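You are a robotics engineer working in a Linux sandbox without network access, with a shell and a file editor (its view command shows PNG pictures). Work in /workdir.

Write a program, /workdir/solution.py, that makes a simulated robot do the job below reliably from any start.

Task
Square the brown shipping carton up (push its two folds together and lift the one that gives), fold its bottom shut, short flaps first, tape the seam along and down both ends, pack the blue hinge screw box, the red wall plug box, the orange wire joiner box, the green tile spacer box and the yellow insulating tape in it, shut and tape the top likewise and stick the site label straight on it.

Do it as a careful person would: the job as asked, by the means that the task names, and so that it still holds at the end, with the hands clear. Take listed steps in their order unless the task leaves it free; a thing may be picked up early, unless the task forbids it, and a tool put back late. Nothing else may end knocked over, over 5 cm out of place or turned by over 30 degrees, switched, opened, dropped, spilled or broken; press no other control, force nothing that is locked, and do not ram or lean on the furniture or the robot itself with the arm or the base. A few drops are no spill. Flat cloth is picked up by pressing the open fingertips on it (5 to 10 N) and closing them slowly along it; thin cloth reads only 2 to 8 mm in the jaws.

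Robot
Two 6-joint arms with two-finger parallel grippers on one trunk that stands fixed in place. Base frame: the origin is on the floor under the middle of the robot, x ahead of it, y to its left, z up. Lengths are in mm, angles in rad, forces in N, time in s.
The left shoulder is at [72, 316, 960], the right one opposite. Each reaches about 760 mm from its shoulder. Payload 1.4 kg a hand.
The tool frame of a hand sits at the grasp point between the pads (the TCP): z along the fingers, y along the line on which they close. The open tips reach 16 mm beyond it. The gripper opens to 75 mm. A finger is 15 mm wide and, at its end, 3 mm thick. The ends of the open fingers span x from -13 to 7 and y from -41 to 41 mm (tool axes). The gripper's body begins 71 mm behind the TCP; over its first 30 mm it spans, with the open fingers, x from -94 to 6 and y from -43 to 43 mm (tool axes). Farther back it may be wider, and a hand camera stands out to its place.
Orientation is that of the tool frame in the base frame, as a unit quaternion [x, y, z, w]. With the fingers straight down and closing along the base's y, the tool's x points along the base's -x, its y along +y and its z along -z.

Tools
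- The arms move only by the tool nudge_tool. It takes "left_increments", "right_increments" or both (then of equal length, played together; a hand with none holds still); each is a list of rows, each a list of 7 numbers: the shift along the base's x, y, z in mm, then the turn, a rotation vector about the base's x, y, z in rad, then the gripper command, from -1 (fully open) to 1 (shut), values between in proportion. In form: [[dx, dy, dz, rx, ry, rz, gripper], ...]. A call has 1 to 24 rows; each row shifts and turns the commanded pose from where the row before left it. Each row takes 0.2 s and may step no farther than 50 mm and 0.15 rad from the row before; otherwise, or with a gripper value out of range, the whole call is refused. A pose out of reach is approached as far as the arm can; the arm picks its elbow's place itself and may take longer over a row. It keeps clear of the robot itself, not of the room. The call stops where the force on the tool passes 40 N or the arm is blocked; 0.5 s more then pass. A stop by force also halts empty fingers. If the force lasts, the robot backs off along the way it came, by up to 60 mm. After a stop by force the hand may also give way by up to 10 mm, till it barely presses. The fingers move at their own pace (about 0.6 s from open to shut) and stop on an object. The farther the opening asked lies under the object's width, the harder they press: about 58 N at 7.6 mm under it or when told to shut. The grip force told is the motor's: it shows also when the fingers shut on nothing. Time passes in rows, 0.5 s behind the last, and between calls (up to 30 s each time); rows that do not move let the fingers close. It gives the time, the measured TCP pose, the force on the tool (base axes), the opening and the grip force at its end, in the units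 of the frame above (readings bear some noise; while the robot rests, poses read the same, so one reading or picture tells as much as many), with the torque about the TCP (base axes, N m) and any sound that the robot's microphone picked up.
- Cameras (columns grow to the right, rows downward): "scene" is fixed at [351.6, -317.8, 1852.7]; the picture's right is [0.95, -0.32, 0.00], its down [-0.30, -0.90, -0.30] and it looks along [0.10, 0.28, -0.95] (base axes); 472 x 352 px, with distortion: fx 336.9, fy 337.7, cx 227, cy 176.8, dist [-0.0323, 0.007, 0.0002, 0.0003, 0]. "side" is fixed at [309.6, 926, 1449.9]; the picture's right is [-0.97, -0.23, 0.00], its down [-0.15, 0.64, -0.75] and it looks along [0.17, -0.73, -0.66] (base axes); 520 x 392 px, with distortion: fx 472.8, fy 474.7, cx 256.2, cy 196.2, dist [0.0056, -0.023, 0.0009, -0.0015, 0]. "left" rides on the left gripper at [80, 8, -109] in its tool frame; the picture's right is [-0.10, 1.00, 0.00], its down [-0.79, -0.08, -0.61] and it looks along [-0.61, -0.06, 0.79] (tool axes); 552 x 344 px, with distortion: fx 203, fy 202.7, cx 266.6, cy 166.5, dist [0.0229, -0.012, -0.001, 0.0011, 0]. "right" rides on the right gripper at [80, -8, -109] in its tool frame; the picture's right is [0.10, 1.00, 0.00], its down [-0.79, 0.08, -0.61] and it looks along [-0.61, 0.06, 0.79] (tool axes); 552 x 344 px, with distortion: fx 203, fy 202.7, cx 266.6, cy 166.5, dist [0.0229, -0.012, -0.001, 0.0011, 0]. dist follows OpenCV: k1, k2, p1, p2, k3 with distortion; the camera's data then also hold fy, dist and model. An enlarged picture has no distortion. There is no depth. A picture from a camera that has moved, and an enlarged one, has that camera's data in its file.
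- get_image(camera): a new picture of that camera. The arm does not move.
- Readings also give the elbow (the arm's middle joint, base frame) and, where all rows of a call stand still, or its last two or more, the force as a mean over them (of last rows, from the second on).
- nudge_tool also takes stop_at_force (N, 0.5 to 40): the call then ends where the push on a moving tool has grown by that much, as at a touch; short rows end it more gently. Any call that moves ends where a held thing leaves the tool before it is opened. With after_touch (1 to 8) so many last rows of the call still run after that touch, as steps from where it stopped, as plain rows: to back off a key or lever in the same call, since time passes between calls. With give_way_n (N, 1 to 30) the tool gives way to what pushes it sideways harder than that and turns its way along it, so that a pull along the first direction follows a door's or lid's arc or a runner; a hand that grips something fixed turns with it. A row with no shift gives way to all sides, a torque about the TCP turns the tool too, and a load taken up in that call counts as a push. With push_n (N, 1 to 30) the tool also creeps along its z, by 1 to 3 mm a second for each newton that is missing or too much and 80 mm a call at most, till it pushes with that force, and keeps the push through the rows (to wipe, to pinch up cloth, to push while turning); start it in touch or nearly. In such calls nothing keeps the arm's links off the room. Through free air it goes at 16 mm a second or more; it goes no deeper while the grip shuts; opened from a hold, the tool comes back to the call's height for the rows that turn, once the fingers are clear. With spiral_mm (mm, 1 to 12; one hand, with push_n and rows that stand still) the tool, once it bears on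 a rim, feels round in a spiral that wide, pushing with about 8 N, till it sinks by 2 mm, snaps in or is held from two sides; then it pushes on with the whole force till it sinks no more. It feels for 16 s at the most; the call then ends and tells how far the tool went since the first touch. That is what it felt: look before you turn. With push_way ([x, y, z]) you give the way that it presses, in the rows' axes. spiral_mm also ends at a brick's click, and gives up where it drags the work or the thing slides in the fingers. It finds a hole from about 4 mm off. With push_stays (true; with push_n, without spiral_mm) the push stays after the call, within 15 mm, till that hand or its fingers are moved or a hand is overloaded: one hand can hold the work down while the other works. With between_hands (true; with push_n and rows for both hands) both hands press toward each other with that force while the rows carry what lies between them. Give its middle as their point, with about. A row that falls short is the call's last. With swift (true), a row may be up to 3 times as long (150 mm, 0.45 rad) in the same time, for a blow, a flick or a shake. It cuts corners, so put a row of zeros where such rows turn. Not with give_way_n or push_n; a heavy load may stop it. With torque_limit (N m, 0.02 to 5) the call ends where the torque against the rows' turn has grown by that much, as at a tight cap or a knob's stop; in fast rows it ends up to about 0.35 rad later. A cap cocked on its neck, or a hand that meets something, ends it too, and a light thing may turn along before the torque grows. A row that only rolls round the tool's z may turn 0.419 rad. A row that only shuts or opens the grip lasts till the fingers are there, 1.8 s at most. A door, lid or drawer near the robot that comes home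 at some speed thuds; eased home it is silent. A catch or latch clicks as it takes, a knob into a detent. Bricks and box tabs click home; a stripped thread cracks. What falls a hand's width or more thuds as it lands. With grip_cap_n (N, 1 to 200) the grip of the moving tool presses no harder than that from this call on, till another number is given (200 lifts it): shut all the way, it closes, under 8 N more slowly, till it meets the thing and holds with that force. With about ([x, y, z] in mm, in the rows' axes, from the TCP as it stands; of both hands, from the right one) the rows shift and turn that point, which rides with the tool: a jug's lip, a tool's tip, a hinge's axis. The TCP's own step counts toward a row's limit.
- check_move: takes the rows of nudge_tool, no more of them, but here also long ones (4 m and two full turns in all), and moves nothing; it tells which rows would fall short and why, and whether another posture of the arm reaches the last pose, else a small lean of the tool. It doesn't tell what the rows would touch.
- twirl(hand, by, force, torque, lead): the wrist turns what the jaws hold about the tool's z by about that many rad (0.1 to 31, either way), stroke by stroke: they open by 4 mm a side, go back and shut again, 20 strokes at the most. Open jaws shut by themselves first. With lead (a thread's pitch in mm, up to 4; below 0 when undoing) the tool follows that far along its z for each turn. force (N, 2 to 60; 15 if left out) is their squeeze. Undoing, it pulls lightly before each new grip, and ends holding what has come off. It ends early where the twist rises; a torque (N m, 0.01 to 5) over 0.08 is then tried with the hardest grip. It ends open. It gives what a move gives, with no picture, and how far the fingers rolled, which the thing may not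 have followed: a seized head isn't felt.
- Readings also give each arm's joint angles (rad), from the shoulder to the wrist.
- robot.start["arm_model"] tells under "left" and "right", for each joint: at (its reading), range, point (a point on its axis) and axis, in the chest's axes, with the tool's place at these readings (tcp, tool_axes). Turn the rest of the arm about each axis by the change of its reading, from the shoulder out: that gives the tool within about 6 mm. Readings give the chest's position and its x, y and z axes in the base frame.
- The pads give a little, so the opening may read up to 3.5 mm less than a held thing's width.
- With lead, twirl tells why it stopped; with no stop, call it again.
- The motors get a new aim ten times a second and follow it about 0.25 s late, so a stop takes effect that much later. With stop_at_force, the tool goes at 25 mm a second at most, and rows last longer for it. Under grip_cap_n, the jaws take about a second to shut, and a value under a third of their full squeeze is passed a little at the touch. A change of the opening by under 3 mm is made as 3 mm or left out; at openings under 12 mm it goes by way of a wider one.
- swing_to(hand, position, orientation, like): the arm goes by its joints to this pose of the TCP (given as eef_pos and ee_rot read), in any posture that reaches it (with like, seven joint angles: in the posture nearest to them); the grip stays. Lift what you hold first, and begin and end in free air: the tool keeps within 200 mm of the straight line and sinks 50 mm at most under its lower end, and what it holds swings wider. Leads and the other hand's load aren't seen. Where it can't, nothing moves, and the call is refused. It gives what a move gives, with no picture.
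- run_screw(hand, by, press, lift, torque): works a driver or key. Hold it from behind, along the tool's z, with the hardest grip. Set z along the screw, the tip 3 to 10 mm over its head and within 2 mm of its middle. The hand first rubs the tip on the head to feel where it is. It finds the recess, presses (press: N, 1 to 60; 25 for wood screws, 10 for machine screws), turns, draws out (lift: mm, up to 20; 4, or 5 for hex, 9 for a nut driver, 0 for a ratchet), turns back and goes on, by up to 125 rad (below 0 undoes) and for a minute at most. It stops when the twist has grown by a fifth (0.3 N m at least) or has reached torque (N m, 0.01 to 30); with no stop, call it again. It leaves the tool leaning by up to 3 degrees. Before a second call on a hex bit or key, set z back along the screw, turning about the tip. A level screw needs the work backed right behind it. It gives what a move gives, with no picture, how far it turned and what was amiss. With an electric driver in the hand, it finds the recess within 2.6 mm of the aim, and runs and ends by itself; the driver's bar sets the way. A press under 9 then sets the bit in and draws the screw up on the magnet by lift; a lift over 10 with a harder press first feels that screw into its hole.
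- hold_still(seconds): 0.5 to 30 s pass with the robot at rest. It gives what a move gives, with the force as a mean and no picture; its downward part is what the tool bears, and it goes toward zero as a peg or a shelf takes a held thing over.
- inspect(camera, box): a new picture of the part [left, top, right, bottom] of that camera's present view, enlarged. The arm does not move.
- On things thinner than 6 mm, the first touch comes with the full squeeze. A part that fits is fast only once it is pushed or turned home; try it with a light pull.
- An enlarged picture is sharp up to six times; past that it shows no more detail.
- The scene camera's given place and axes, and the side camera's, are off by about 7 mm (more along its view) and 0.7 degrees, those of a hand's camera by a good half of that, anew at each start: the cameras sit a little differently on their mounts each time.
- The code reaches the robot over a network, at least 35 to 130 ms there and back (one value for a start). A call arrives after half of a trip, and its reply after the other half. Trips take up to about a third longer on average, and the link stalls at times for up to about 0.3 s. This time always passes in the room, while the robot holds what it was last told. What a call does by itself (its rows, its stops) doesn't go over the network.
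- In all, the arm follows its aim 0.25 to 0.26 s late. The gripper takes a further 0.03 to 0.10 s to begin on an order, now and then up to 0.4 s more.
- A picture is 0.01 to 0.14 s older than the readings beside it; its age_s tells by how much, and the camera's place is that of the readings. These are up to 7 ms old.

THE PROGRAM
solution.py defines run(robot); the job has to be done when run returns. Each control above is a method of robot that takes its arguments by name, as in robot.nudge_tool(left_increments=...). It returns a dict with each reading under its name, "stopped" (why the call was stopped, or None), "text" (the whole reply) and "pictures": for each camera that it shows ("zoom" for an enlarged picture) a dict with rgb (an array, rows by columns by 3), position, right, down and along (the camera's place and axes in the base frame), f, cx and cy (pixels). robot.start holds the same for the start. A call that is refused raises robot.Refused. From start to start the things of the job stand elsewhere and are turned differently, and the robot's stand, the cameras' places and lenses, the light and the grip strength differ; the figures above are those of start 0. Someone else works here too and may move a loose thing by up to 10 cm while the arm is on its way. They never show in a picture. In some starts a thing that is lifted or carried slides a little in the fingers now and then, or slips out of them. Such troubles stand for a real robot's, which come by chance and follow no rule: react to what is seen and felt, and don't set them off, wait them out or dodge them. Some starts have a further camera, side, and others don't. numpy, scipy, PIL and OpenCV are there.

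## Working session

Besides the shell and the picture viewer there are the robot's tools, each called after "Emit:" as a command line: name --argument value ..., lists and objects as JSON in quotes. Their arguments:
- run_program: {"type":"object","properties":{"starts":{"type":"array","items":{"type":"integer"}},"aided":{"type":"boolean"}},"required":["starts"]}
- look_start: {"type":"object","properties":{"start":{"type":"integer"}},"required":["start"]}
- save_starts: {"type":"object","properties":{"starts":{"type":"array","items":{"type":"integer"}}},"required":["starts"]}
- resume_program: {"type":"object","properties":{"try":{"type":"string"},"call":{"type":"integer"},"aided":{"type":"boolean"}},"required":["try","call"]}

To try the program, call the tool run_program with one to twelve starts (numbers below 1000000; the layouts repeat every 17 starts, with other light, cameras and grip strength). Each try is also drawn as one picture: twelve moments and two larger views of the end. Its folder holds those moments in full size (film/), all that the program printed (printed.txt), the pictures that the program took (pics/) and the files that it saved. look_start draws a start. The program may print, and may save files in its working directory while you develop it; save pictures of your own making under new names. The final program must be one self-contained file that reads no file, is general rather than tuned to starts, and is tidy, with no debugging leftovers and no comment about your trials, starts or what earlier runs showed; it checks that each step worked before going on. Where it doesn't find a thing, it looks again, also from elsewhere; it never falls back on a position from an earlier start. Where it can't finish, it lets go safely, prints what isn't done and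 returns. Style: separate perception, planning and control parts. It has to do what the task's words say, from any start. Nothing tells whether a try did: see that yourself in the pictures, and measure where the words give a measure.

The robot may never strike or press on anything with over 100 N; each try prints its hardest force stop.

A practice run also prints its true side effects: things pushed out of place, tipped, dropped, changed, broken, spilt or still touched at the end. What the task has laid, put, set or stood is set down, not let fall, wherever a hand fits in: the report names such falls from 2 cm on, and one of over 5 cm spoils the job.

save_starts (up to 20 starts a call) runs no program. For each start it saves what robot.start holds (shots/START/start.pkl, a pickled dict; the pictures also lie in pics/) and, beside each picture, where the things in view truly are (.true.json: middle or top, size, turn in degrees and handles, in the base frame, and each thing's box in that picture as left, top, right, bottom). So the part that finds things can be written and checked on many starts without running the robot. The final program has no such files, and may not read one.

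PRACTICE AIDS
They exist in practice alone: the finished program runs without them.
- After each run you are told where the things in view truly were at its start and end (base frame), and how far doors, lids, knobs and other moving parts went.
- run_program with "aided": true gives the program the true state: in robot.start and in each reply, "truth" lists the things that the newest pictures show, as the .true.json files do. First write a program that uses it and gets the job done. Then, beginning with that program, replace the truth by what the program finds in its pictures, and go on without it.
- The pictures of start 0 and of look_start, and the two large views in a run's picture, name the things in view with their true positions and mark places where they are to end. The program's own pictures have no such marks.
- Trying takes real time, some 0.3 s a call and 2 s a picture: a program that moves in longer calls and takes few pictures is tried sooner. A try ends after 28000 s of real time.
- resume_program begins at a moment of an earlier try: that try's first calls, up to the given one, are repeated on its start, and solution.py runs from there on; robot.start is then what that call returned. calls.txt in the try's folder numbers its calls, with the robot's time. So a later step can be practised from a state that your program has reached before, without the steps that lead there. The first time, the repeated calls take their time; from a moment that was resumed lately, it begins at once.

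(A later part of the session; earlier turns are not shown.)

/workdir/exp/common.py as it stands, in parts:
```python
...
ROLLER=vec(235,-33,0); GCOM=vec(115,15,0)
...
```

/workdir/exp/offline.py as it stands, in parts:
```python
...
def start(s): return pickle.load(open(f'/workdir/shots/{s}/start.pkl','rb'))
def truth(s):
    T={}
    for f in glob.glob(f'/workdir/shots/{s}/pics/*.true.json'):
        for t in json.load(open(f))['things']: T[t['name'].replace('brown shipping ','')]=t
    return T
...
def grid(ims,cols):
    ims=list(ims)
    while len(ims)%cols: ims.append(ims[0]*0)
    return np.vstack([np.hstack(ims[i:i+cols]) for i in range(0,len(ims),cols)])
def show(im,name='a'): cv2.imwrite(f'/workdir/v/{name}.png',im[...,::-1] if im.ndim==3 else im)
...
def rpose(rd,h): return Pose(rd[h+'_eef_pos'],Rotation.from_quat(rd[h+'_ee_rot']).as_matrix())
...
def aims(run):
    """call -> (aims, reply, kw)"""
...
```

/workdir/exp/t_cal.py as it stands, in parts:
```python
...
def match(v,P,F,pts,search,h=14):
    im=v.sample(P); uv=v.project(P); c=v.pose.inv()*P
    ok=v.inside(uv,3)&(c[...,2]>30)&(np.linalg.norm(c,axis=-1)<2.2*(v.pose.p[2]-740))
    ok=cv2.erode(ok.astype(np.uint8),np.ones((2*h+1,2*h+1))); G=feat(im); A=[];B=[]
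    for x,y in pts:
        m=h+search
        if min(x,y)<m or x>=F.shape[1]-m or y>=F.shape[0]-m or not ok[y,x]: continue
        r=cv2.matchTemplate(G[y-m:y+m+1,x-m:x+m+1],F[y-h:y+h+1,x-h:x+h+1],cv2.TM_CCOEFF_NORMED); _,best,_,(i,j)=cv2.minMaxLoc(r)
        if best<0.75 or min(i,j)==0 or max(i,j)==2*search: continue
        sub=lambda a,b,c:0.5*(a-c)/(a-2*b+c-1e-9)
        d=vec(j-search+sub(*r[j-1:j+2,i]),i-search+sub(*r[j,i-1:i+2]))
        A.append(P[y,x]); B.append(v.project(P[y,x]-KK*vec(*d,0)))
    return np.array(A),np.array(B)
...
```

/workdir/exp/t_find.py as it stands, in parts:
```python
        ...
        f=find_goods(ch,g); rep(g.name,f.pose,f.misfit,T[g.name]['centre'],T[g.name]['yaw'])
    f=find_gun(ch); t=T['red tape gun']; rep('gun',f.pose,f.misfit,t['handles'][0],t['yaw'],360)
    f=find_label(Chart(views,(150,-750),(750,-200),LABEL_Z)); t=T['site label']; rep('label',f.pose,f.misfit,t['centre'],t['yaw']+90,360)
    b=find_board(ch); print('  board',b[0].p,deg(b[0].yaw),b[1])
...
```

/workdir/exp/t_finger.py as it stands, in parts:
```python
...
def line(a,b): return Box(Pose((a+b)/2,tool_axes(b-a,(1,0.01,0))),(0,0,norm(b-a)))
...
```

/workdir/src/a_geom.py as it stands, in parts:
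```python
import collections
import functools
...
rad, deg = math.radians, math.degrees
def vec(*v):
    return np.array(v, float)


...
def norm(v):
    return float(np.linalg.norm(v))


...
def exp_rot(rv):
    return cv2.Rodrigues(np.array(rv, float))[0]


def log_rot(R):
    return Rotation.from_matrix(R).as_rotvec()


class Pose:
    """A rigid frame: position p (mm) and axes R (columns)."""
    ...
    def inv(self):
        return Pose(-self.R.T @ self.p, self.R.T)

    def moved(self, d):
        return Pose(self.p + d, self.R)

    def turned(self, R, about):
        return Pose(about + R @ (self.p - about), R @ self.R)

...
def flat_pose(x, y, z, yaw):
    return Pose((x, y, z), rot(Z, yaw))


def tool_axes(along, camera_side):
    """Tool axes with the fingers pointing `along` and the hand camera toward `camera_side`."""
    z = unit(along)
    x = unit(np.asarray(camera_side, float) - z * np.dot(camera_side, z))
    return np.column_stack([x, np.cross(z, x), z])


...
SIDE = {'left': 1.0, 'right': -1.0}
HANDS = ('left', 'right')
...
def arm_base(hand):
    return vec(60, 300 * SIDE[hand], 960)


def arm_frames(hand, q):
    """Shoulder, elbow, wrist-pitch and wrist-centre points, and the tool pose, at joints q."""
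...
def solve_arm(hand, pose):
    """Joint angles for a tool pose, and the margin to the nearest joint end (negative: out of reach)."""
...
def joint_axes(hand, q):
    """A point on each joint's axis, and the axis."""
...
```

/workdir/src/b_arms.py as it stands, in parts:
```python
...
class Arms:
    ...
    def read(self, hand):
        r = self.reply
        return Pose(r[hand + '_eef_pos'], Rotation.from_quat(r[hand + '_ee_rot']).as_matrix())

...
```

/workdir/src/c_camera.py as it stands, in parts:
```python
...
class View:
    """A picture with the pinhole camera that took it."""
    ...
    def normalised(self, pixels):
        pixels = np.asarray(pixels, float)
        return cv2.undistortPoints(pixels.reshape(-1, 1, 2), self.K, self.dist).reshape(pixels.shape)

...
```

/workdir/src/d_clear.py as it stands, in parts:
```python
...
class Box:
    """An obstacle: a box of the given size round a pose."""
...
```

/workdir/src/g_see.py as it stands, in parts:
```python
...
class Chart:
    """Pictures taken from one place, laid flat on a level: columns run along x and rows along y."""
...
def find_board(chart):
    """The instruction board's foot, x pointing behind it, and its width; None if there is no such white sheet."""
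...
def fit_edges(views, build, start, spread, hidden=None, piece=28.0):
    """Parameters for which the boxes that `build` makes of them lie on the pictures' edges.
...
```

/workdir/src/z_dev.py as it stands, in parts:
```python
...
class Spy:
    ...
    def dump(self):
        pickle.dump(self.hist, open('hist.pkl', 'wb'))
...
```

```bash
cd /workdir; cat > src/h_cal.py <<'E'


# ======================================================================================
# Perception: calibration of the cameras and the joints against each other
# ======================================================================================
MOUNT = {'left': Pose((80.1, 7.9, -109.1), exp_rot((-0.4967, -0.5475, 1.6014))),
         'right': Pose((80.1, -7.9, -109.1), exp_rot((-0.5334, -0.484, 1.4153)))}
FINGER_EDGES = (((5.5, 41, 13.5), (5.5, 45.1, -10.2)), ((5.5, 45.1, -10.2), (5.5, 55, -34)), ((-6.5, 37.5, 14.8), (-25.6, 37.5, -10.7)))


def find_mount(hand, views):
    """The hand camera's place in the tool frame, from the outline of the open fingers in its pictures."""
    blend = copy.copy(views[0])
    blend.rgb = np.mean([v.rgb for v in views], 0)
    tool = blend.pose * MOUNT[hand].inv()
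    lines = [(vec(*a) * (1, s, 1), vec(*b) * (1, s, 1)) for a, b in FINGER_EDGES for s in (-1, 1)]

    def fingers(shift):
        return [Box(tool * Pose((a + b) / 2 + shift, tool_axes(b - a, X)), (0, 0, norm(b - a))) for a, b in lines]

    shift, share = fit_edges([blend], fingers, (0, 0, 0), (3.5, 3.5, 3.5), piece=8)
    return MOUNT[hand].moved(-shift) if share > 0.7 else MOUNT[hand]
E
sed -i 's/^import collections$/import collections\nimport copy/' src/a_geom.py
sed -i 's/im=v.sample(P); uv/im=v.sample(P)[0]; uv/' exp/t_cal.py
cat > exp/t_cal3.py <<'E'
exec(open('/workdir/exp/offline.py').read())
out=pickle.load(open('/tmp/cal.pkl','rb')); TC=pickle.load(open('/tmp/truecams.pkl','rb'))
def grav(h,q):
    sh,el,pi,wr,T=arm_frames(h,q); pts,ax=joint_axes(h,q); tau=np.zeros(6)
    for m,p,n in((1.4,(sh+el)/2,2),(1.0,(el+pi)/2,3),(0.45,(pi+wr)/2,4),(0.35,wr,5),(0.65,T*vec(-38,0,-95),6)):
        tau[:n]+=(np.cross(ax,p-pts)[:n]@(-Z*m*9.81))/1000
    return tau
def dp(x): return Pose(x[:3],exp_rot(x[3:6]/1000))
MT={(s,h):find_mount(h,[View(start(s)['pictures'][h])]) for s in out for h in HANDS}
def load(s):
    sp,D=out[s]; sv=View(sp); obs=[]
    for h,p,rd,uv,z,B in D:
        if len(z)<14: continue
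        v=View(p); q=np.delete(rd[h+'_joint angles'],2)
        obs.append((h,q,sv.normalised(uv),z,v.normalised(B),grav(h,q)))
    return sv.pose,obs
def pts(S,o):
    d=np.c_[o[2],np.ones(len(o[2]))]@S.R.T; return S.p+d*((o[3]-S.p[2])/d[:,2])[:,None]
if __name__=='__main__':
  for s in out:
    p0,obs=load(s); S=Pose(*TC[s])
    for h in HANDS:
        print(s,h,'mount shift',MT[s,h].p-MOUNT[h].p); O=[o for o in obs if o[0]==h]
        def cam(x,o):
            return arm_frames(h,o[1]+(x[:6]+x[6:12]*o[5])/1000)[4]*Pose((0,0,0),exp_rot(x[12:15]/1000))*MT[s,h]
        def res(x):
            r=[x/np.r_[[40]*6,[3,3,3,15,15,15],[7]*3]]
            for o in O:
                c=cam(x,o).inv()*pts(S,o); r.append(((c[:,:2]/c[:,2:]-o[4])*203/1.5).ravel())
            return np.concatenate(r)
        x=least_squares(res,np.zeros(15),loss='soft_l1').x; print('   off',x[:6].round(),'flex',x[6:12],'mrot',x[12:],'rms %.2f'%(1.5*np.sqrt((res(x)[15:]**2).mean())))
        for o in O:
            I=cam(x,o).inv(); ok,rv,tv=cv2.solvePnP(pts(S,o),o[4],np.eye(3),None,log_rot(I.R).reshape(3,1),I.p.reshape(3,1).copy(),True)
            C=Pose(tv.ravel(),exp_rot(rv.ravel())).inv(); T=C*I*arm_frames(h,o[1]+(x[:6]+x[6:12]*o[5])/1000)[4]; T1=arm_frames(h,o[1]+(x[:6]+x[6:12]*o[5])/1000)[4]; T0=arm_frames(h,o[1])[4]
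            if s in(2,8): print('      n',len(o[3]),'q',np.degrees(o[1]).round(),'true-read',T.p-T0.p,'res',T.p-T1.p,'rot',(1000*log_rot(T.R@T1.R.T)).round())
E
python3 exp/t_cal3.py
```

```text
8 left mount shift [0.5 0.2 0.6]
   off [ -1. -25.   9.  -7.  -4.  -2.] flex [-0.   1.7  0.8  6.8  7.7  4.7] mrot [ 2.4 -3.6 -1.2] rms 0.77
      n 40 q [ 34.  23.  98.  19.  93. -78.] true-read [-4.2  0.2 -0.3] res [-1.7 -1.3 -0.4] rot [ 4. -8.  1.]
      n 19 q [-6. 25. 98. 36. 87. 17.] true-read [-2.6  0.1  1.6] res [-0.2  0.4  0.7] rot [-7.  2.  5.]
      n 40 q [ 13.  13. 109.  52.  85. -32.] true-read [-1.3  1.4  1.9] res [0.3 1.3 0.9] rot [4. 3. 1.]
      n 20 q [ 20.  22. 100.  54.  86. -67.] true-read [-0.5 -1.8  1.5] res [ 1.  -2.1  0.5] rot [12. -2.  8.]
      n 27 q [ 10.  19.  96.  51.  76. -74.] true-read [-1.9  0.2  1.6] res [ 0.1 -0.   0.6] rot [ 3. -1.  7.]
      n 42 q [ 19.  20. 100.  30.  68.  48.] true-read [-2.4  0.7  0.6] res [ 0.2 -0.4 -0.3] rot [1. 0. 2.]
      n 46 q [28. 30. 88. 61. 89. 79.] true-read [-1.4  1.   0.4] res [ 0.   0.4 -0.6] rot [2. 1. 2.]
      n 71 q [15. 37. 62. 68. 76. -2.] true-read [-2.1 -0.5  1.2] res [-0.6 -0.9  0.9] rot [ 3. -5. -3.]
      n 66 q [ 13.  31.  83.  61.  89. -21.] true-read [-1.1 -0.9  0.8] res [ 0.3 -1.1  0.3] rot [-2. -1. -2.]
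      n 35 q [ 53.  41.  65.  55.  99. -72.] true-read [-3.4  0.6 -2.8] res [-2.1 -0.7 -2.3] rot [ 5. -8.  0.]
      n 43 q [ 37.  33.  70.  71.  92. -36.] true-read [-2.1 -1.  -0.5] res [-0.9 -1.7 -0.9] rot [10. -5.  1.]
      n 34 q [ 8. 26. 96. 56. 88. 34.] true-read [-1.8 -0.4  1.9] res [-0.3 -0.5  1. ] rot [-3.  1. -1.]
8 right mount shift [ 1.2  1.6 -0.2]
   off [-10.  13. -35.  43.  -7. -57.] flex [  0.    0.1   1.1  11.6 -30.2   6.5] mrot [-3.3 -1.3  0.9] rms 1.63
      n 26 q [ 38.  26.  96.  18.  94. -71.] true-read [ 0.4 -4.1 -4.9] res [-1.3  0.6 -2.6] rot [ 7. -5. -3.]
      n 46 q [ 11.  28.  84.  66.  87. -94.] true-read [0.5 1.3 2.4] res [1.1 3.8 0.7] rot [-0. -0. -3.]
      n 38 q [ 21.  16.  97.  44.  91. -49.] true-read [-0.8 -3.1 -0.7] res [-0.1  1.9 -1.7] rot [ 1.  0. -4.]
      n 44 q [-23.   6. 120.  42.  66.  48.] true-read [-4.1  5.2  0.5] res [-0.9  6.5 -2.7] rot [-0. -7. -4.]
      n 23 q [  7.  25. 100.  43.  82. -58.] true-read [-2.  -1.2  1.2] res [-1.6  2.5 -0.2] rot [0. 2. 0.]
      n 43 q [-9. 37. 83. 56. 45. 41.] true-read [-2.  -0.1  1.4] res [-0.2  3.2 -1.7] rot [-8. -1. -4.]
      n 53 q [ 26.  15. 111.  39.  91.  85.] true-read [-3.3 -2.1 -1.8] res [-0.3  2.3 -2.4] rot [ -1. -10.  -4.]
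      n 39 q [ 27.   7. 123.  12.  63.  84.] true-read [-0.6 -4.3 -4.9] res [ 0.6 -1.  -3.4] rot [ -8. -11. -15.]
      n 30 q [ 39.  42.  73.  53.  86. -18.] true-read [ 2.7 -6.2 -2.3] res [ 2.   0.1 -3.2] rot [ -6.  -9. -10.]
      n 50 q [ 17.  15.  98.  52.  79. -32.] true-read [-1.5 -2.7 -1. ] res [-0.7  1.7 -3.1] rot [-4. -3. -6.]
      n 48 q [ 36.  12. 104.  42.  78.  73.] true-read [-0.2 -5.5 -3.9] res [ 2.  -0.3 -4.2] rot [ -7. -13.  -9.]
      n 32 q [ -8.  11.  95.  75.  67. -94.] true-read [-0.3  1.4  2.4] res [ 0.1  2.3 -1.2] rot [-6.  4.  4.]
      n 22 q [ 57.  40.  75.  53. 104. -82.] true-read [ 4.8 -3.2 -3.1] res [ 2.1  0.7 -3.5] rot [-8. -9. -4.]
3 left mount shift [ 0.5  2.9 -4.9]
   off [  9. -39.  18. -10.  21.  44.] flex [-0.   1.9 -0.5 -4.3  6.1  1.1] mrot [ 1.5  8.4 -3.6] rms 0.50
3 right mount shift [ 1.1 -3.7 -0.4]
   off [ -2. -10.  -3.  -1.  -2. -33.] flex [-0.   1.3  0.4  9.  -2.7 -2. ] mrot [  1.8 -10.9 -12.9] rms 1.09
13 left mount shift [-0.9 -1.   1.6]
   off [ 10. -19.  11. -15.  41.  56.] flex [-0.   1.4 -0.1  8.5 -1.   4.8] mrot [-4.  -5.5  7.7] rms 0.94
13 right mount shift [ 1.7  0.9 -1.4]
   off [-11.  15. -45.  35. -26. -68.] flex [ -0.    0.3   3.6   7.2 -20.7  -4. ] mrot [ 2.9 -6.  -6.5] rms 1.29
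2 left mount shift [-0.2  1.9 -1.5]
   off [-12.  16. -17.  32.  -5.  18.] flex [-0.   0.2 -0.6 13.9 -7.3  2.3] mrot [ 3.6 -3.7  8.8] rms 1.47
      n 18 q [ 34.  24.  98.  19.  93. -78.] true-read [-1.5  6.  -9.4] res [-0.8 -1.  -1.7] rot [-8. -4. -6.]
      n 17 q [-6. 25. 98. 36. 87. 17.] true-read [-2.  -2.6 -2. ] res [ 2.  -5.7  0.7] rot [-6.  2.  1.]
      n 31 q [ 13.  13. 109.  53.  85. -33.] true-read [-0.8  2.9  0.1] res [ 1.9  0.1 -0. ] rot [5. 4. 5.]
      n 16 q [ 10.  19.  96.  51.  76. -74.] true-read [1.8 0.3 3. ] res [ 5.4 -4.2  5.5] rot [27. 14.  2.]
      n 28 q [ 19.  20. 100.  30.  68.  48.] true-read [ 0.9  5.6 -3.8] res [ 1.3  1.3 -0.8] rot [ 4.  7. -1.]
      n 21 q [28. 30. 88. 61. 89. 78.] true-read [ 1.9  5.6 -0.7] res [1.5 1.5 0.7] rot [3. 7. 3.]
      n 50 q [16. 37. 61. 69. 77. -2.] true-read [-1.4  2.7 -0.3] res [ 1.4 -1.9  1.9] rot [ 5.  6. -1.]
      n 44 q [ 14.  32.  82.  61.  89. -21.] true-read [-1.7  1.1 -0.3] res [ 1.2 -2.8  0.9] rot [3. 7. 1.]
      n 14 q [ 53.  41.  66.  54.  99. -73.] true-read [ 1.3 13.1 -6.8] res [ 0.6  5.3 -1.4] rot [ -8. -13.   2.]
      n 21 q [ 36.  33.  70.  71.  92. -37.] true-read [1.7 1.4 1.1] res [ 3.2 -4.1  3. ] rot [34. 13. -2.]
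      n 21 q [ 8. 26. 96. 56. 88. 34.] true-read [-1.2  1.1  0.7] res [ 0.3 -1.9  1.1] rot [ 1.  6. -3.]
2 right mount shift [-1.1 -3.7 -0.8]
   off [-6. 48.  4. 65. 22.  4.] flex [   0.    -0.1  -12.2   32.9 -126.4   -3.9] mrot [ -9.7 -16.4  -4. ] rms 1.73
      n 20 q [ 11.  29.  83.  67.  87. -94.] true-read [-0.6 -4.8  0.3] res [1.7 2.3 4.2] rot [ 0. -1. -3.]
      n 15 q [ 21.  16.  97.  44.  90. -49.] true-read [-1.2 -7.9 -5.3] res [ 0.4 -0.  -1.2] rot [ 5. -1. -2.]
      n 15 q [-23.   6. 120.  42.  66.  48.] true-read [ 1.4  7.8 -2.1] res [ 2.6  8.6 -1.7] rot [-19.  16.   1.]
      n 17 q [ 26.  15. 111.  39.  90.  85.] true-read [ 1.7 -7.3 -5.1] res [ 2.  -1.3  1.2] rot [-0.  5. -0.]
      n 18 q [ -8.  12.  95.  75.  67. -94.] true-read [ 1.6 -1.  -4.4] res [ 3.6  1.5 -3.6] rot [-9. 14.  3.]
      n 25 q [ 57.  41.  75.  53. 104. -82.] true-read [  6.5 -11.2  -3.3] res [ 2.  -1.5  1.4] rot [0. 9. 6.]
```

```bash
cd /workdir; cat > exp/t_cal4.py <<'E'
__name__='x'; exec(open('/workdir/exp/t_cal3.py').read())
FLEX=vec(0,1.5,1.0,7,7,5)
for s in out:
    p0,obs=load(s); S=Pose(*TC[s])
    for h in HANDS:
        O=[o for o in obs if o[0]==h]; PP=[pts(S,o) for o in O]; line=''
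        for mode in ('','B','T','BT','BR'):
            def tool(x,o):
                T=arm_frames(h,o[1]+(x[:6]+x[6:12]*o[5])/1000)[4]
                if 'R' in mode: T=T.turned(exp_rot(x[21:24]/1000),arm_base(h))
                if 'B' in mode: T=T.moved(x[15:18])
                if 'T' in mode: T=T*Pose(x[18:21])
                return T
            def res(x):
                r=[(x-np.r_[[0]*6,FLEX,[0]*12])/np.r_[[40]*6,[1,1,1,5,5,5],[5]*3,[10]*6,[10]*3]]
                for o,P in zip(O,PP):
                    c=(tool(x,o)*Pose((0,0,0),exp_rot(x[12:15]/1000))*MT[s,h]).inv()*P; r.append(((c[:,:2]/c[:,2:]-o[4])*203/1.5).ravel())
                return np.concatenate(r)
            x=least_squares(res,np.zeros(24),loss='soft_l1').x
            print(s,h[0],'%-3s'%mode,'rms %.2f'%(1.5*np.sqrt((res(x)[24:]**2).mean())),'off',x[:6].round(),'flex',x[6:12],'mrot',x[12:15].round(),'B',x[15:18],'T',x[18:21],'R',x[21:].round())
E
python3 exp/t_cal4.py | sed 's/  */ /g'
```

```text
8 l rms 0.77 off [ -1. -25. 8. -7. -4. -2.] flex [0. 1.7 1. 6.6 7.8 5.5] mrot [ 2. -4. -1.] B [0. 0. 0.] T [0. 0. 0.] R [0. 0. 0.]
8 l B rms 0.70 off [ 4. -35. 28. -20. -5. 3.] flex [-0. 2. 0.9 5.3 23.1 5.4] mrot [ 1. -1. -0.] B [3.3 1.6 2.9] T [0. 0. 0.] R [0. 0. 0.]
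8 l T rms 0.77 off [ -1. -24. 9. -9. -4. -1.] flex [0. 1.7 1. 5.2 6.1 5.4] mrot [ 2. -3. 0.] B [-0. -0. 0.] T [-0.2 0.1 -0.9] R [0. 0. 0.]
8 l BT rms 0.71 off [ 4. -33. 27. -19. -5. 3.] flex [-0. 2. 0.8 1.8 14.3 5.4] mrot [ 2. -2. -0.] B [3.4 1.5 1.1] T [ 0.1 0.1 -2.1] R [0. 0. 0.]
8 l BR rms 0.63 off [ 3. 18. 10. -21. -8. 0.] flex [ 0. 0.5 0.7 5.7 28.3 5.3] mrot [ 2. 0. -3.] B [-1.7 2.5 4.1] T [-0. 0. 0.] R [ -3. -22. -0.]
8 r rms 1.63 off [-10. 12. -35. 44. -8. -57.] flex [ -0. 0.2 1.2 11.4 -27.3 5.6] mrot [-3. -1. 0.] B [0. 0. 0.] T [0. 0. 0.] R [0. 0. 0.]
8 r B rms 0.81 off [ -9. -54. 22. 29. -10. -50.] flex [ 0. 2.4 1.6 11.1 36.2 5.6] mrot [-5. 1. -0.] B [11.9 4.6 -3.2] T [0. 0. 0.] R [0. 0. 0.]
8 r T rms 1.62 off [-11. -0. -36. 54. -9. -57.] flex [ 0. 0.6 0.2 22.1 0.9 6.2] mrot [-6. -4. -1.] B [-0. 0. 0.] T [ 1. -0.7 5. ] R [0. 0. 0.]
8 r BT rms 0.76 off [ -6. -47. 14. 39. -8. -48.] flex [-0. 2.2 1.3 2. 7.6 5.7] mrot [-5. -5. -0.] B [12.8 4.8 -9.4] T [ 1.1 0.1 -5.7] R [0. 0. 0.]
8 r BR rms 0.64 off [ -8. 4. 6. 26. -9. -48.] flex [-0. 0.6 1.4 10.8 48.1 5.9] mrot [-7. 2. -2.] B [ 5.9 4.2 -3.2] T [ 0. -0. 0.] R [ 4. -28. -0.]
3 l rms 0.52 off [ 8. -39. 16. -14. 20. 45.] flex [-0. 1.8 0.8 2.2 6.7 5.2] mrot [ 1. 7. -2.] B [0. 0. 0.] T [0. 0. 0.] R [0. 0. 0.]
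3 l B rms 0.51 off [ 10. -31. 14. -19. 19. 47.] flex [0. 1.5 0.8 3.4 7.7 5.1] mrot [ 1. 7. -2.] B [-1. 1.5 1.7] T [0. 0. 0.] R [0. 0. 0.]
3 l T rms 0.48 off [ 9. -36. 15. -15. 21. 47.] flex [-0. 1.7 0.8 2.8 7.2 5.2] mrot [ 3. 2. -0.] B [-0. 0. -0.] T [ 1.2 0.7 -0.3] R [0. 0. 0.]
3 l BT rms 0.48 off [ 10. -28. 14. -21. 19. 48.] flex [-0. 1.5 0.8 4. 8. 5.2] mrot [ 2. 2. -0.] B [-0.7 1.6 2. ] T [ 1.3 0.4 -0.5] R [0. 0. 0.]
3 l BR rms 0.48 off [ 13. -16. 11. -22. 24. 50.] flex [0. 1.3 0.8 3. 7.6 5.2] mrot [-0. 7. -1.] B [-2.3 3.1 2.8] T [0. 0. 0.] R [-8. -5. -1.]
3 r rms 1.11 off [ -2. -10. -9. 2. -3. -41.] flex [-0. 1.3 1. 9. 3.2 4.8] mrot [ 1. -10. -5.] B [0. 0. 0.] T [0. 0. 0.] R [0. 0. 0.]
3 r B rms 0.91 off [ -1. -24. 12. -14. -2. -41.] flex [ 0. 1.9 1.8 10.8 28.8 4.7] mrot [-0. -9. -4.] B [3.6 2.2 3.5] T [0. 0. 0.] R [0. 0. 0.]
3 r T rms 1.08 off [ -3. -16. 1. -5. -4. -45.] flex [-0. 1.6 0.9 8.3 2.4 4.8] mrot [ 6. -9. -0.] B [ 0. -0. 0.] T [-0.3 1.8 0.1] R [0. 0. 0.]
3 r BT rms 0.82 off [ -2. -30. 16. -17. -1. -43.] flex [0. 2.4 1.9 6.9 7.2 4.6] mrot [ 5. -7. -0.] B [ 4.2 3.9 -2.1] T [-0.6 2.2 -6.3] R [0. 0. 0.]
3 r BR rms 0.66 off [ 2. 16. 8. -16. -5. -35.] flex [-0. 0.1 1.2 4.1 50. 4.8] mrot [-1. -7. -4.] B [0. 0.6 2.9] T [ 0. 0. -0.] R [ 0. -24. 0.]
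13 l rms 0.94 off [ 10. -20. 8. -16. 41. 52.] flex [-0. 1.4 0.9 7.3 3.5 5.6] mrot [-3. -5. 4.] B [0. 0. 0.] T [0. 0. 0.] R [0. 0. 0.]
13 l B rms 0.73 off [ 16. -67. 46. -19. 42. 59.] flex [ 0. 2.9 1.2 3.6 42.5 5.5] mrot [-4. -2. 3.] B [ 9. -2. -1.5] T [0. 0. 0.] R [0. 0. 0.]
13 l T rms 0.94 off [ 9. -23. 9. -15. 40. 47.] flex [-0. 1.5 0.9 8.7 5.1 5.4] mrot [-6. -4. -0.] B [-0. -0. 0.] T [-0.4 -0.8 0.7] R [0. 0. 0.]
13 l BT rms 0.73 off [ 17. -58. 42. -18. 42. 56.] flex [-0. 2.7 1.2 -4.6 20.3 5.6] mrot [-6. -3. -1.] B [ 9.3 -2.1 -5. ] T [-0.1 -0.8 -4.9] R [0. 0. 0.]
13 l BR rms 0.61 off [ 15. -16. 32. -23. 38. 57.] flex [-0. 1.6 0.9 3.2 55.5 5.2] mrot [-3. 0. -1.] B [ 3.8 -1.2 -1.1] T [-0. -0. -0.] R [ -2. -26. -1.]
13 r rms 1.30 off [-12. 16. -38. 36. -26. -70.] flex [ 0. 0.3 2. 8.7 -16.9 4.4] mrot [ 2. -5. -4.] B [0. 0. 0.] T [0. 0. 0.] R [0. 0. 0.]
13 r B rms 0.79 off [ 2. -18. 10. 16. -28. -61.] flex [-0. 1.2 1.8 3.6 22.3 4.5] mrot [-0. -4. -3.] B [11.1 -2.7 2.6] T [0. 0. 0.] R [0. 0. 0.]
13 r T rms 1.30 off [-13. 7. -35. 40. -27. -75.] flex [-0. 0.6 1.2 14.2 -1.3 4.8] mrot [ 3. -7. -1.] B [-0. 0. 0.] T [0.5 0.2 2.6] R [0. 0. 0.]
13 r BT rms 0.77 off [ 3. -12. 4. 21. -27. -61.] flex [ 0. 1. 2. -2.5 9.1 4.6] mrot [ 1. -6. -1.] B [11.9 -2.5 -0.8] T [ 0.8 0.5 -3.5] R [0. 0. 0.]
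13 r BR rms 0.71 off [ 2. 21. -6. 19. -27. -59.] flex [-0. 0.3 1.4 5. 31.5 4.8] mrot [-1. -2. -3.] B [ 6.4 -4. 0.5] T [ 0. -0. 0.] R [ 6. -21. 0.]
2 l rms 1.48 off [-12. 14. -23. 30. -6. 14.] flex [ 0. 0.3 1. 12.1 1.9 5.2] mrot [ 4. -3. 4.] B [0. 0. 0.] T [0. 0. 0.] R [0. 0. 0.]
2 l B rms 0.71 off [ 0. -53. 43. 13. -8. 26.] flex [ 0. 2.8 0.9 5.4 42.2 5.3] mrot [1. 1. 3.] B [14.5 1.2 0.3] T [0. 0. 0.] R [0. 0. 0.]
2 l T rms 1.46 off [-12. 19. -18. 23. -6. 11.] flex [-0. 0.2 0.9 6.6 -9.5 5.1] mrot [ 1. 0. -0.] B [ 0. -0. -0.] T [-0.5 -1.3 -3.4] R [0. 0. 0.]
2 l BT rms 0.70 off [ 1. -43. 41. 13. -7. 23.] flex [-0. 2.5 0.5 -7. 13.1 5.4] mrot [-0. -1. -0.] B [14.4 1.3 -4.6] T [ 0.3 -0.7 -6.7] R [0. 0. 0.]
2 l BR rms 0.68 off [ 1. -11. 28. 11. -8. 24.] flex [-0. 1.8 0.7 6.2 45.2 5.2] mrot [2. 2. 1.] B [10.7 2. 2.7] T [ 0. -0. -0.] R [ -2. -16. -0.]
2 r rms 1.91 off [-11. 43. -54. 69. 15. -1.] flex [ 0. 0.2 0.4 12.9 -95. 4.7] mrot [ -6. -12. -1.] B [0. 0. 0.] T [0. 0. 0.] R [0. 0. 0.]
2 r B rms 0.51 off [ 9. -6. 11. 46. 22. 14.] flex [ 0. 1.5 1.3 12. 6.2 4.6] mrot [-5. -9. -0.] B [17.1 0.6 4.9] T [0. 0. 0.] R [0. 0. 0.]
2 r T rms 1.75 off [-10. -13. -92. 130. 14. 0.] flex [ 0. 3. 0.2 46.2 4.1 4.5] mrot [ 1. -1. 0.] B [0. 0. 0.] T [-1.5 -1. 20.4] R [0. 0. 0.]
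2 r BT rms 0.52 off [ 8. -7. 14. 45. 20. 12.] flex [-0. 1.4 1.3 9.3 5.4 4.6] mrot [-4. -7. 0.] B [17.7 1.1 3.3] T [-0.5 0.4 -2.1] R [0. 0. 0.]
2 r BR rms 0.48 off [ 9. 4. 6. 48. 21. 15.] flex [ 0. 0.9 1.3 11.1 7.4 4.6] mrot [-5. -9. -0.] B [15.7 0.2 3.5] T [ 0. 0. -0.] R [-1. -7. 1.]
```

```bash
cd /workdir; cat > exp/t_cal5.py <<'E'
__name__='x'; exec(open('/workdir/exp/t_cal3.py').read())
from scipy.sparse import lil_matrix
ARMS=[]
for s in out:
    p0,obs=load(s); S=Pose(*TC[s])
    for h in HANDS:
        O=[o for o in obs if o[0]==h]; ARMS.append((s,h,O,[pts(S,o) for o in O]))
# globals: 0-5 flex, 6-11 backlash, 12 f, 13,14 cx cy, 15-17 base rot, 18-20 tool shift, 21 k1, 22-24 base shift
NG=25; NA=12
def run(use):
    sg=np.full(NG,1e-3)
    for k,(a,b,sig) in dict(flex=(0,6,[1,5,5,40,40,40]),back=(6,12,20),lens=(12,15,[20,3,3]),R=(15,18,30),T=(18,21,10),k=(21,22,20),B=(22,25,20)).items():
        if k in use: sg[a:b]=sig
    sa=np.r_[[40]*6,[5]*3,[8 if 'b' in use else 1e-2]*3]
    def arm(g,x,A):
        s,h,O,PP=A; r=[x/sa]; m=vec(1,SIDE[h],1)
        for o,P in zip(O,PP):
            T=arm_frames(h,o[1]+(x[:6]+g[:6]*o[5]+g[6:12]*np.tanh(o[5]/0.05))/1000)[4].turned(exp_rot(g[15:18]*vec(SIDE[h],1,SIDE[h])/1000),arm_base(h)).moved(x[9:12]+g[22:25]*m)*Pose(g[18:21]*m)
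            c=(T*Pose((0,0,0),exp_rot(x[6:9]/1000))*MT[s,h]).inv()*P; n=c[:,:2]/c[:,2:]
            n=n*(1+g[12]/1000+g[21]/1000*(n**2).sum(1,keepdims=True))+g[13:15]/203
            r.append(((n-o[4])*203/1.0).ravel())
        return np.concatenate(r)
    res=lambda v:np.concatenate([v[:NG]/sg]+[arm(v[:NG],v[NG+NA*i:NG+NA*i+NA],A) for i,A in enumerate(ARMS)])
    v0=np.zeros(NG+NA*len(ARMS)); J=lil_matrix((len(res(v0)),len(v0))); J[:,:NG]=1; k=NG
    for i,A in enumerate(ARMS):
        n=len(arm(v0[:NG],v0[:NA],A)); J[k:k+n,NG+NA*i:NG+NA*i+NA]=1; k+=n
    from scipy.optimize._numdiff import approx_derivative,group_columns
    grp=group_columns(J); v=v0
    for it in range(5):
        r=res(v); Jm=approx_derivative(res,v,method='2-point',abs_step=1e-3,sparsity=(J,grp)).toarray(); w=1/(1+r**2)**.25; w[:NG]=1
        v=v-np.linalg.lstsq(Jm*w[:,None],r*w,rcond=None)[0]
    r=res(v); g=v[:NG]
    print(use,'cost %.0f'%(2*(np.sqrt(1+r**2)-1)).sum(),'rms %.3f'%np.sqrt((r**2).mean()),'flex',g[:6],'back',g[6:12],'lens',g[12:15],g[21].round(),'R',g[15:18],'T',g[18:21],'B',g[22:])
    return v
for use in (['flex'],['flex','b'],['flex','b','back'],['flex','b','lens','k'],['flex','b','R'],['flex','b','T'],['flex','b','back','T','B','lens','k','R']):
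    v=run(use)
for i,A in enumerate(ARMS): print(A[:2],v[NG+NA*i:NG+NA*i+NA].round())
E
time python3 exp/t_cal5.py | sed 's/  */ /g'
```

```text
['flex'] cost 5153 rms 1.312 flex [ 0. 0.8 1.6 7.9 -14. 26. ] back [ 0. -0. -0. -0. 0. 0.] lens [ 0. -0. 0.] -0.0 R [ 0. -0. 0.] T [ 0. -0. 0.] B [ 0. -0. 0.]
['flex', 'b'] cost 2341 rms 0.766 flex [ 0. 2.1 3.5 3.2 38.7 23.9] back [-0. -0. 0. 0. 0. 0.] lens [-0. -0. 0.] -0.0 R [ 0. -0. -0.] T [ 0. -0. -0.] B [0. 0. 0.]
['flex', 'b', 'back'] cost 2289 rms 0.752 flex [ 0. 2.2 3.4 3.9 24.1 -5.7] back [ -0. -26.3 12.4 -0.2 2.5 2.1] lens [-0. -0. 0.] -0.0 R [ 0. -0. -0.] T [ 0. -0. -0.] B [ 0. -0. 0.]
['flex', 'b', 'lens', 'k'] cost 2284 rms 0.755 flex [ 0. 1.9 4.2 -1.4 29.5 31. ] back [-0. -0. 0. 0. 0. 0.] lens [-4.9 -0.2 -0.9] -2.0 R [ 0. -0. -0.] T [ 0. -0. -0.] B [0. 0. 0.]
['flex', 'b', 'R'] cost 1867 rms 0.672 flex [ 0. 0.6 1.3 5.8 48.3 24.6] back [0. 0. 0. 0. 0. 0.] lens [-0. -0. 0.] -0.0 R [ -4.1 -26.3 -4.3] T [ 0. -0. -0.] B [0. 0. 0.]
['flex', 'b', 'T'] cost 2277 rms 0.754 flex [ 0. 1.9 3.8 -2.9 22.7 51.4] back [-0. -0. 0. 0. 0. 0.] lens [ 0. -0. -0.] -0.0 R [ 0. -0. -0.] T [ 0.6 -0.4 -3.2] B [ 0. 0. -0.]
['flex', 'b', 'back', 'T', 'B', 'lens', 'k', 'R'] cost 1751 rms 0.647 flex [ 0. 0.7 1.1 -0.8 13.1 -5.3] back [-0. 7.2 4.3 1. 2.7 4.3] lens [ 0.6 -0.3 -0. ] -1.0 R [ -2.2 -23.2 -4.3] T [ 0.7 -0.2 -3.7] B [ 4.7 0.7 -2.5]
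(8, 'left') [ 1. 6. 12. -25. -8. -1. 3. -0. -6. -4. 2. 4.]
(8, 'right') [-11. -11. 7. 28. -10. -47. -5. -2. -1. 3. 5. -4.]
(3, 'left') [ 10. 11. 2. -34. 15. 49. 2. 7. -5. -9. 4. 5.]
(3, 'right') [ -2. 4. -5. -6. -4. -35. 2. -11. -5. -4. 2. -1.]
(13, 'left') [ 10. -3. 17. -22. 38. 59. -4. -3. 5. -1. -2. 1.]
(13, 'right') [ -2. 3. -13. 30. -28. -60. 1. -3. -0. 2. -1. -4.]
(2, 'left') [ -3. 11. 12. 10. -10. 25. 3. -1. 2. 5. 2. 3.]
(2, 'right') [ 5. 9. -14. 69. 17. 14. -1. -10. 3. 10. 0. -4.]
real	0m18.081s
user	0m23.090s
sys	0m0.238s
```

```bash
cd /workdir
cp /tmp/truecams.pkl /tmp/cal.pkl old/; cat exp/e1.py exp/e2.py exp/e3.py | head -90; python3 - <<'E'
exec(open('/workdir/exp/offline.py').read())
import glob
def rundir(n): return '/workdir/runs/057_start%d'%n
for s in (8,2,3):
    a=aims(s); E={h:[] for h in HANDS}; last={h:None for h in HANDS}
    for n,(aim,rep,kw) in a.items():
        for h in HANDS:
            if kw.get(h+'_increments'):
                R=rpose(rep,h); qa=solve_arm(h,aim[h])[0]; qr=solve_arm(h,R)[0]; E[h].append(np.r_[R.p-aim[h].p,1000*(qr-qa)])
    for h in HANDS: print(s,h,np.mean(E[h],0),np.std(E[h],0),np.abs(E[h]).max(0))
E
```

```text
def body(r):
    A=Arms(r)
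    down=lambda yaw=0,pitch=90: rot(Z,rad(yaw))@rot(Y,rad(pitch))@TOOL_AT_ZERO
    # hand shapes as seen by the side camera (start 8: at 1196,-270,1500)
    A.move(left=Pose((400,150,1000),down(0,60)),right=Pose((450,-200,1000),down(60,45)))
    r.snap('hand','side',A.read('right').p+vec(0,-40,50),330)
    r.snap('hand','scene',A.read('right').p+vec(-30,-40,50),330)
    A.set_grip(right=SHUT,left=SHUT)
    A.move(right=Pose((500,-300,1050),rot(X,rad(90))@down(0,0)))
    r.snap('hand','scene',A.read('right').p+vec(-90,0,0),330)
    A.set_grip(right=OPEN)
    r.snap('hand','scene',A.read('right').p+vec(-90,0,0),330)
    A.move(right=Pose((500,-300,1050),down(0,0)))
    r.snap('hand','scene',A.read('right').p+vec(-90,0,0),330)
    A.set_grip(right=SHUT)
    r.snap('hand','scene',A.read('right').p+vec(-90,0,0),330)
    r.snap('hand','right')
    A.set_grip(right=OPEN)
    A.move(right=Pose((560,-400,900),down(0,60)))
    r.snap('gun','right')
    r.snap('gun','side',(620,-400,770),200)
    r.snap('gun','side',(520,-400,770),400)
    # press on the table
    A.set_grip(right=SHUT)
    A.move(right=[Pose((560,-540,900),down(0,65)),Pose((560,-540,775),down(0,65))])
    for k in range(12):
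        A.move(right=A.aim['right'].moved(vec(0,0,-4))); log('aim',A.aim['right'].p)
    for k in range(2):
        A.move(right=A.aim['right']); log('aim',A.aim['right'].p)
    for k in range(6):
        A.move(right=A.aim['right'].moved(vec(0,0,8))); log('aim',A.aim['right'].p)
    log(r.truth.keys())
TIP=vec(-2,0,16)
def tip_pose(p,along,cam=-X):
    R=tool_axes(along,cam); return Pose(np.array(p,float)-R@TIP,R)
def body(r):
    A=Arms(r)
    A.set_grip(right=SHUT,left=SHUT)
    aL=(0.1,-0.25,-1); aR=(0.1,0.35,-1)
    A.move(left=[tip_pose((470,135,850),aL),tip_pose((470,135,750),aL)],right=[tip_pose((450,-302,850),aR),tip_pose((450,-302,750),aR)])
    A.move(left=tip_pose((470,135,738),aL),right=tip_pose((450,-302,738),aR),step=5)
    r.carton()
    r.snap('a','side',(470,-80,780),700)
    A.move(left=tip_pose((470,120,738),aL),right=tip_pose((450,-288,738),aR),step=5)
    r.carton()
    A.move(left=tip_pose((470,110,738),aL),right=tip_pose((450,-275,740),aR),step=5)
    r.carton()
    r.snap('b','side',(470,-80,780),700)
    for k in range(3):
        A.move(right=tip_pose((450,-275+5*(k+1),740+10*(k+1)),aR),step=5)
        r.carton()
    r.snap('c','side',(470,-80,780),700)
    for a in (25,40,55,70,90):
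        f=a/90
        A.move(right=tip_pose((450,-120-140*np.cos(rad(a))-5*np.sin(rad(a)),740+140*np.sin(rad(a))),(0.1,0.35+0.4*f,-1)),left=tip_pose((470,118,738),(0.1,-0.25-0.6*f,-1)),step=12)
        r.carton(a)
        if a in (40,90): r.snap('d','side',(470,-80,780),700)
    A.move(right=A.aim['right'].moved(vec(0,-70,0)),step=10)
    r.carton('released'); A.rest(3); r.carton()
    r.snap('e','side',(470,-80,780),700)
def body(r):
    A=Arms(r)
    A.set_grip(right=SHUT,left=SHUT)
    for aL,aR in (((0.1,-0.3,-1),(0.1,-0.15,-1)),((0.1,-0.9,-1),(0.1,0.9,-1))):
        A.move(left=[tip_pose((470,135,850),aL),tip_pose((470,135,750),aL)],right=[tip_pose((450,-302,850),aR),tip_pose((450,-302,750),aR)])
        A.move(left=tp('left',(470,130,740),aL,(0,0,-2)),right=tp('right',(450,-300,745),aR),step=5)
        for F in (5,15,25,32,37):
            A.move(left=tp('left',(470,120,740),aL,(0,-F,-1)),right=tp('right',(450,-288,746),aR,(0,F,0)),step=8,turn=0.04)
            r.carton(F)
        r.snap('a','side',(470,-80,780),700)
        r.snap('a','right');r.snap('a','left')
        for dz in (5,15,30):
            A.move(right=tp('right',(450,-288,746+dz),aR,(0,F,F*dz/410)),step=8,turn=0.04)
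            r.carton(dz)
        A.move(left=tp('left',(470,130,745),aL),right=tp('right',(450,-300,746),aR),step=8,turn=0.04)
        A.move(left=tp('left',(470,130,845),aL),right=tp('right',(450,-300,846),aR))
        r.carton()
8 left [ 0.1 -0.1 -0.3  1.4 -2.7  4.3 -3.1 -0.5  1.4] [1.2 1.6 1.8 4.3 6.1 5.9 7.2 3.9 6.5] [ 2.5  2.7  3.8  8.4  9.7 15.4 13.8  7.5 11.3]
8 right [-0.3 -0.3 -0.5  1.6 -0.1  1.9 -1.1  2.1  2.8] [1.1 1.3 1.4 3.3 8.  9.1 7.8 5.1 4.5] [ 2.6  2.8  3.4  6.3 14.8 22.3 17.4 10.1 11. ]
2 left [ 0.7  0.2 -0.4  0.5  0.3  0.6 -1.1 -0.5 -0.9] [1.1 1.8 1.3 5.3 6.6 7.6 5.7 3.8 5.8] [ 2.8  3.9  2.5  9.8 13.  18.6 12.9  7.1 10.8]
2 right [-0.2 -0.5 -0.9 -0.1  3.3 -1.8  2.   1.2  1. ] [1.2 1.3 1.  3.7 5.8 6.2 6.1 4.9 6.9] [ 2.5  3.6  2.9  7.4 12.3 11.1 11.3  9.6 13.9]
3 left [-0.  -0.2  0.1  2.4 -1.8  1.8 -0.5  0.7  2.2] [1.2 1.5 1.6 4.5 6.1 5.7 6.5 3.9 6.4] [ 2.6  2.8  3.1  9.9 12.6 12.4 14.9 10.3 13.2]
3 right [-0.1 -0.6 -0.5  0.8  1.9 -0.9  0.9  1.7  0.7] [1.5 1.4 1.3 3.9 7.4 8.3 7.5 5.5 7.8] [ 3.5  3.3  2.7  8.9 14.5 19.3 17.4 10.7 13.9]
```

```bash
cd /workdir; cat > exp/layouts.py <<'E'
exec(open('/workdir/exp/offline.py').read())
SS=sorted(int(f.split('/')[1]) for f in glob.glob('/workdir/shots/*/start.pkl'))
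LAY={}
for s in SS:
    L=LAY.setdefault(s%17,{'starts':[],'board':[],'edge':[]}); L['starts'].append(s)
    for k,t in truth(s).items():
        if not k.startswith('carton '): L.setdefault(k,[]).append((*t['centre'][:2],t['yaw']))
    v=View(start(s)['pictures']['scene']); ch=Chart([v],(100,-750),(1000,650),740,2.5); b=find_board(ch)
    if b: L['board'].append((*b[0].p[:2],deg(b[0].yaw),b[1]))
for k in sorted(LAY):
    L=LAY[k]; print(k,L['starts'],'carton',L.get('carton'),'board',np.round(L['board']).astype(int).tolist())
pickle.dump(LAY,open('/workdir/old/layouts.pkl','wb'))
E
python3 exp/layouts.py | cut -c1-260
```

```text
Traceback (most recent call last):
  File "/workdir/exp/layouts.py", line 2, in <module>
    SS=sorted(int(f.split('/')[1]) for f in glob.glob('/workdir/shots/*/start.pkl'))
  File "/workdir/exp/layouts.py", line 2, in <genexpr>
    SS=sorted(int(f.split('/')[1]) for f in glob.glob('/workdir/shots/*/start.pkl'))
              ~~~^^^^^^^^^^^^^^^^^
ValueError: invalid literal for int() with base 10: 'workdir'
```

```bash
cd /workdir; sed -i "s#f.split('/')\[1\]#f.split('/')[3]#" exp/layouts.py; python3 exp/layouts.py | cut -c1-260
```

```text
0 [0, 17, 34, 1003, 50014] carton [(520.0, 100.0, -90.0), (520.0, 100.0, -90.0), (520.0, 100.0, -90.0)] board [[826, -1, 0, 443], [486, -59, 0, 1043], [799, -14, 0, 433], [832, -14, 0, 438], [808, 2, 0, 435]]
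1 [1, 18, 35, 1004, 50015] carton [(470.0, 50.0, -90.0), (470.0, 50.0, -90.0), (470.0, 50.0, -90.0), (470.0, 50.0, -90.0), (470.0, 50.0, -90.0)] board [[765, -85, 0, 440], [765, -58, 1, 440], [746, -54, 0, 433], [782, -68, 0, 450], [771, -56, 0, 438]]
2 [2, 19, 36, 1005] carton [(465.0, 7.0, -100.0), (465.0, 7.0, -100.0), (465.0, 7.0, -100.0), (465.0, 7.0, -100.0)] board [[616, -158, -2, 435], [612, -156, -1, 438], [599, -156, -1, 423], [609, -144, -2, 433]]
3 [3, 20, 1006] carton [(405.0, -25.0, -73.0), (405.0, -25.0, -73.0), (405.0, -25.0, -73.0)] board [[649, -36, 12, 421], [665, -78, 13, 394], [695, -65, 12, 424]]
4 [4, 21, 1007] carton [(499.0, 107.0, -83.0), (499.0, 107.0, -83.0), (499.0, 107.0, -83.0)] board [[692, 88, 7, 423], [695, -12, 7, 655], [688, 108, 6, 427]]
5 [5, 22, 1008] carton [(370.0, 0.0, -90.0), (370.0, 0.0, -90.0), (370.0, 0.0, -90.0)] board [[674, -114, 0, 443], [666, -90, 1, 440], [642, -26, 3, 578]]
6 [6, 23, 1009] carton [(381.0, 43.0, -83.0), (381.0, 43.0, -83.0), (381.0, 43.0, -83.0)] board [[689, -4, -10, 434], [701, 2, -11, 428], [682, -72, -9, 263]]
7 [7, 24, 1010, 700016] carton [(463.0, 18.0, -107.0), (463.0, 18.0, -107.0), (463.0, 18.0, -107.0), (463.0, 18.0, -107.0)] board [[635, -11, -6, 616], [701, -69, 4, 438], [711, -65, 3, 431], [694, -82, 4, 436]]
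8 [8, 25, 700017] carton [(470.0, 0.0, -90.0), (470.0, 0.0, -90.0), (470.0, 0.0, -90.0)] board [[759, -106, 0, 438], [776, -105, 1, 435], [758, -114, 0, 432]]
9 [9, 26, 700018] carton [(437.0, 26.0, -83.0), (437.0, 26.0, -83.0), (437.0, 26.0, -83.0)] board [[714, -22, 0, 435], [722, -14, 0, 448], [488, 11, 0, 1303]]
10 [10, 27, 700019] carton [(435.0, -18.0, -99.0), (435.0, -19.0, -99.0), (435.0, -18.0, -99.0)] board [[639, -150, 3, 400], [620, -131, 3, 443], [626, -134, 3, 413]]
11 [11, 28, 700020] carton [(420.0, 0.0, -90.0), (420.0, 0.0, -90.0), (420.0, 0.0, -90.0)] board [[726, -115, 0, 435], [722, -111, 0, 438], [701, -106, 0, 433]]
12 [12, 29] carton [(377.0, 121.0, -75.0), (377.0, 121.0, -75.0)] board [[761, 34, 0, 438], [789, 88, 0, 390]]
13 [13, 30] carton [(370.0, 0.0, -90.0), (370.0, 0.0, -90.0)] board [[998, -110, 0, 555], [691, -99, 0, 443]]
14 [14, 31, 50011] carton [(393.0, -15.0, -82.0), (393.0, -15.0, -82.0), (393.0, -15.0, -82.0)] board [[565, -218, -13, 769], [676, -50, 7, 443], [675, -90, 2, 495]]
15 [15, 32, 1001, 50012] carton [(404.0, -20.0, -103.0), (404.0, -20.0, -103.0), (404.0, -20.0, -103.0), (404.0, -20.0, -103.0)] board [[641, -28, 8, 419], [632, -48, 9, 434], [555, -186, -5, 941], [640, -72, 7, 604]]
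16 [16, 33, 1002, 50013] carton [(520.0, 50.0, -90.0), (520.0, 50.0, -90.0), (520.0, 50.0, -90.0)] board [[835, -55, 0, 435], [816, -42, 0, 440], [820, -48, 0, 440], [821, -76, 0, 443]]
```

```bash
cd /workdir; cat > /tmp/t.py <<'E'
exec(open('/workdir/exp/offline.py').read())
LAY=pickle.load(open('/workdir/old/layouts.pkl','rb')); ims=[]; OUT={}
col={'blue':(40,80,220),'red':(220,40,40),'orange':(240,140,20),'green':(30,160,60),'yellow':(220,200,0)}
for k in sorted(LAY):
    L=LAY[k]; im=np.full((250,400,3),255,np.uint8); px=lambda p:(int((560-p[1])/3),int((900-p[0])/3)); O={}
    def rect(P,sx,sy,c,t=-1):
        q=np.array([px(P*vec(a*sx/2,b*sy/2,0)) for a,b in((1,1),(1,-1),(-1,-1),(-1,1))]); cv2.fillPoly(im,[q],c) if t<0 else cv2.polylines(im,[q],True,c,t)
    for x in range(200,900,100): cv2.line(im,px((x,600)),px((x,-700)),(225,225,225))
    for y in range(-600,600,100): cv2.line(im,px((900,y)),px((100,y)),(225,225,225) if y else (150,150,150))
    med=lambda n:np.median(L[n],0) if n in L else None
    c=med('carton'); C=flat_pose(c[0],c[1],0,rad(c[2]+90)); rect(C*Pose((0,-85,0)),274,410,(190,160,110)); O['carton']=c
    for g in GOODS:
        t=med(g.name); O[g.name]=t
        if t is not None: rect(flat_pose(t[0],t[1],0,rad(t[2])),*g.size[:2],col[g.name.split()[0]])
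    t=med('red tape gun'); O['gun']=t
    if t is not None:
        G=flat_pose(t[0],t[1],0,rad(t[2]))*Pose((-93.7,-17.7,0)); rect(G,130,22,(200,0,0)); cv2.circle(im,px(G*vec(126,26,0)),18,(170,110,30),-1); cv2.circle(im,px(G*ROLLER),4,(0,0,0),-1)
    t=med('site label'); O['label']=t; P=flat_pose(t[0],t[1],0,rad(t[2]+90)); rect(P*Pose((26,0,0)),120,118,(70,70,90)); rect(P,114,76,(200,200,255))
    B=np.array([b for b in L['board'] if 390<b[3]<455]); b=np.median(B,0); O['board']=b; rect(flat_pose(b[0],b[1],0,rad(b[2]))*Pose((10,0,0)),20,410,(0,0,0))
    rect(Pose((435,-15,0)),177,247,(255,0,255),1)
    for s in(1,-1): cv2.circle(im,px((60,300*s)),575//3,(120,200,200),1)
    cv2.putText(im,str(k),(5,20),0,.7,(0,0,0),2); im[:,-1]=0; im[-1]=0; ims.append(im); OUT[k]=O
show(grid(ims,4)); pickle.dump(OUT,open('/workdir/old/lay.pkl','wb'))
E
python3 /tmp/t.py
```

```text
(no output)
```

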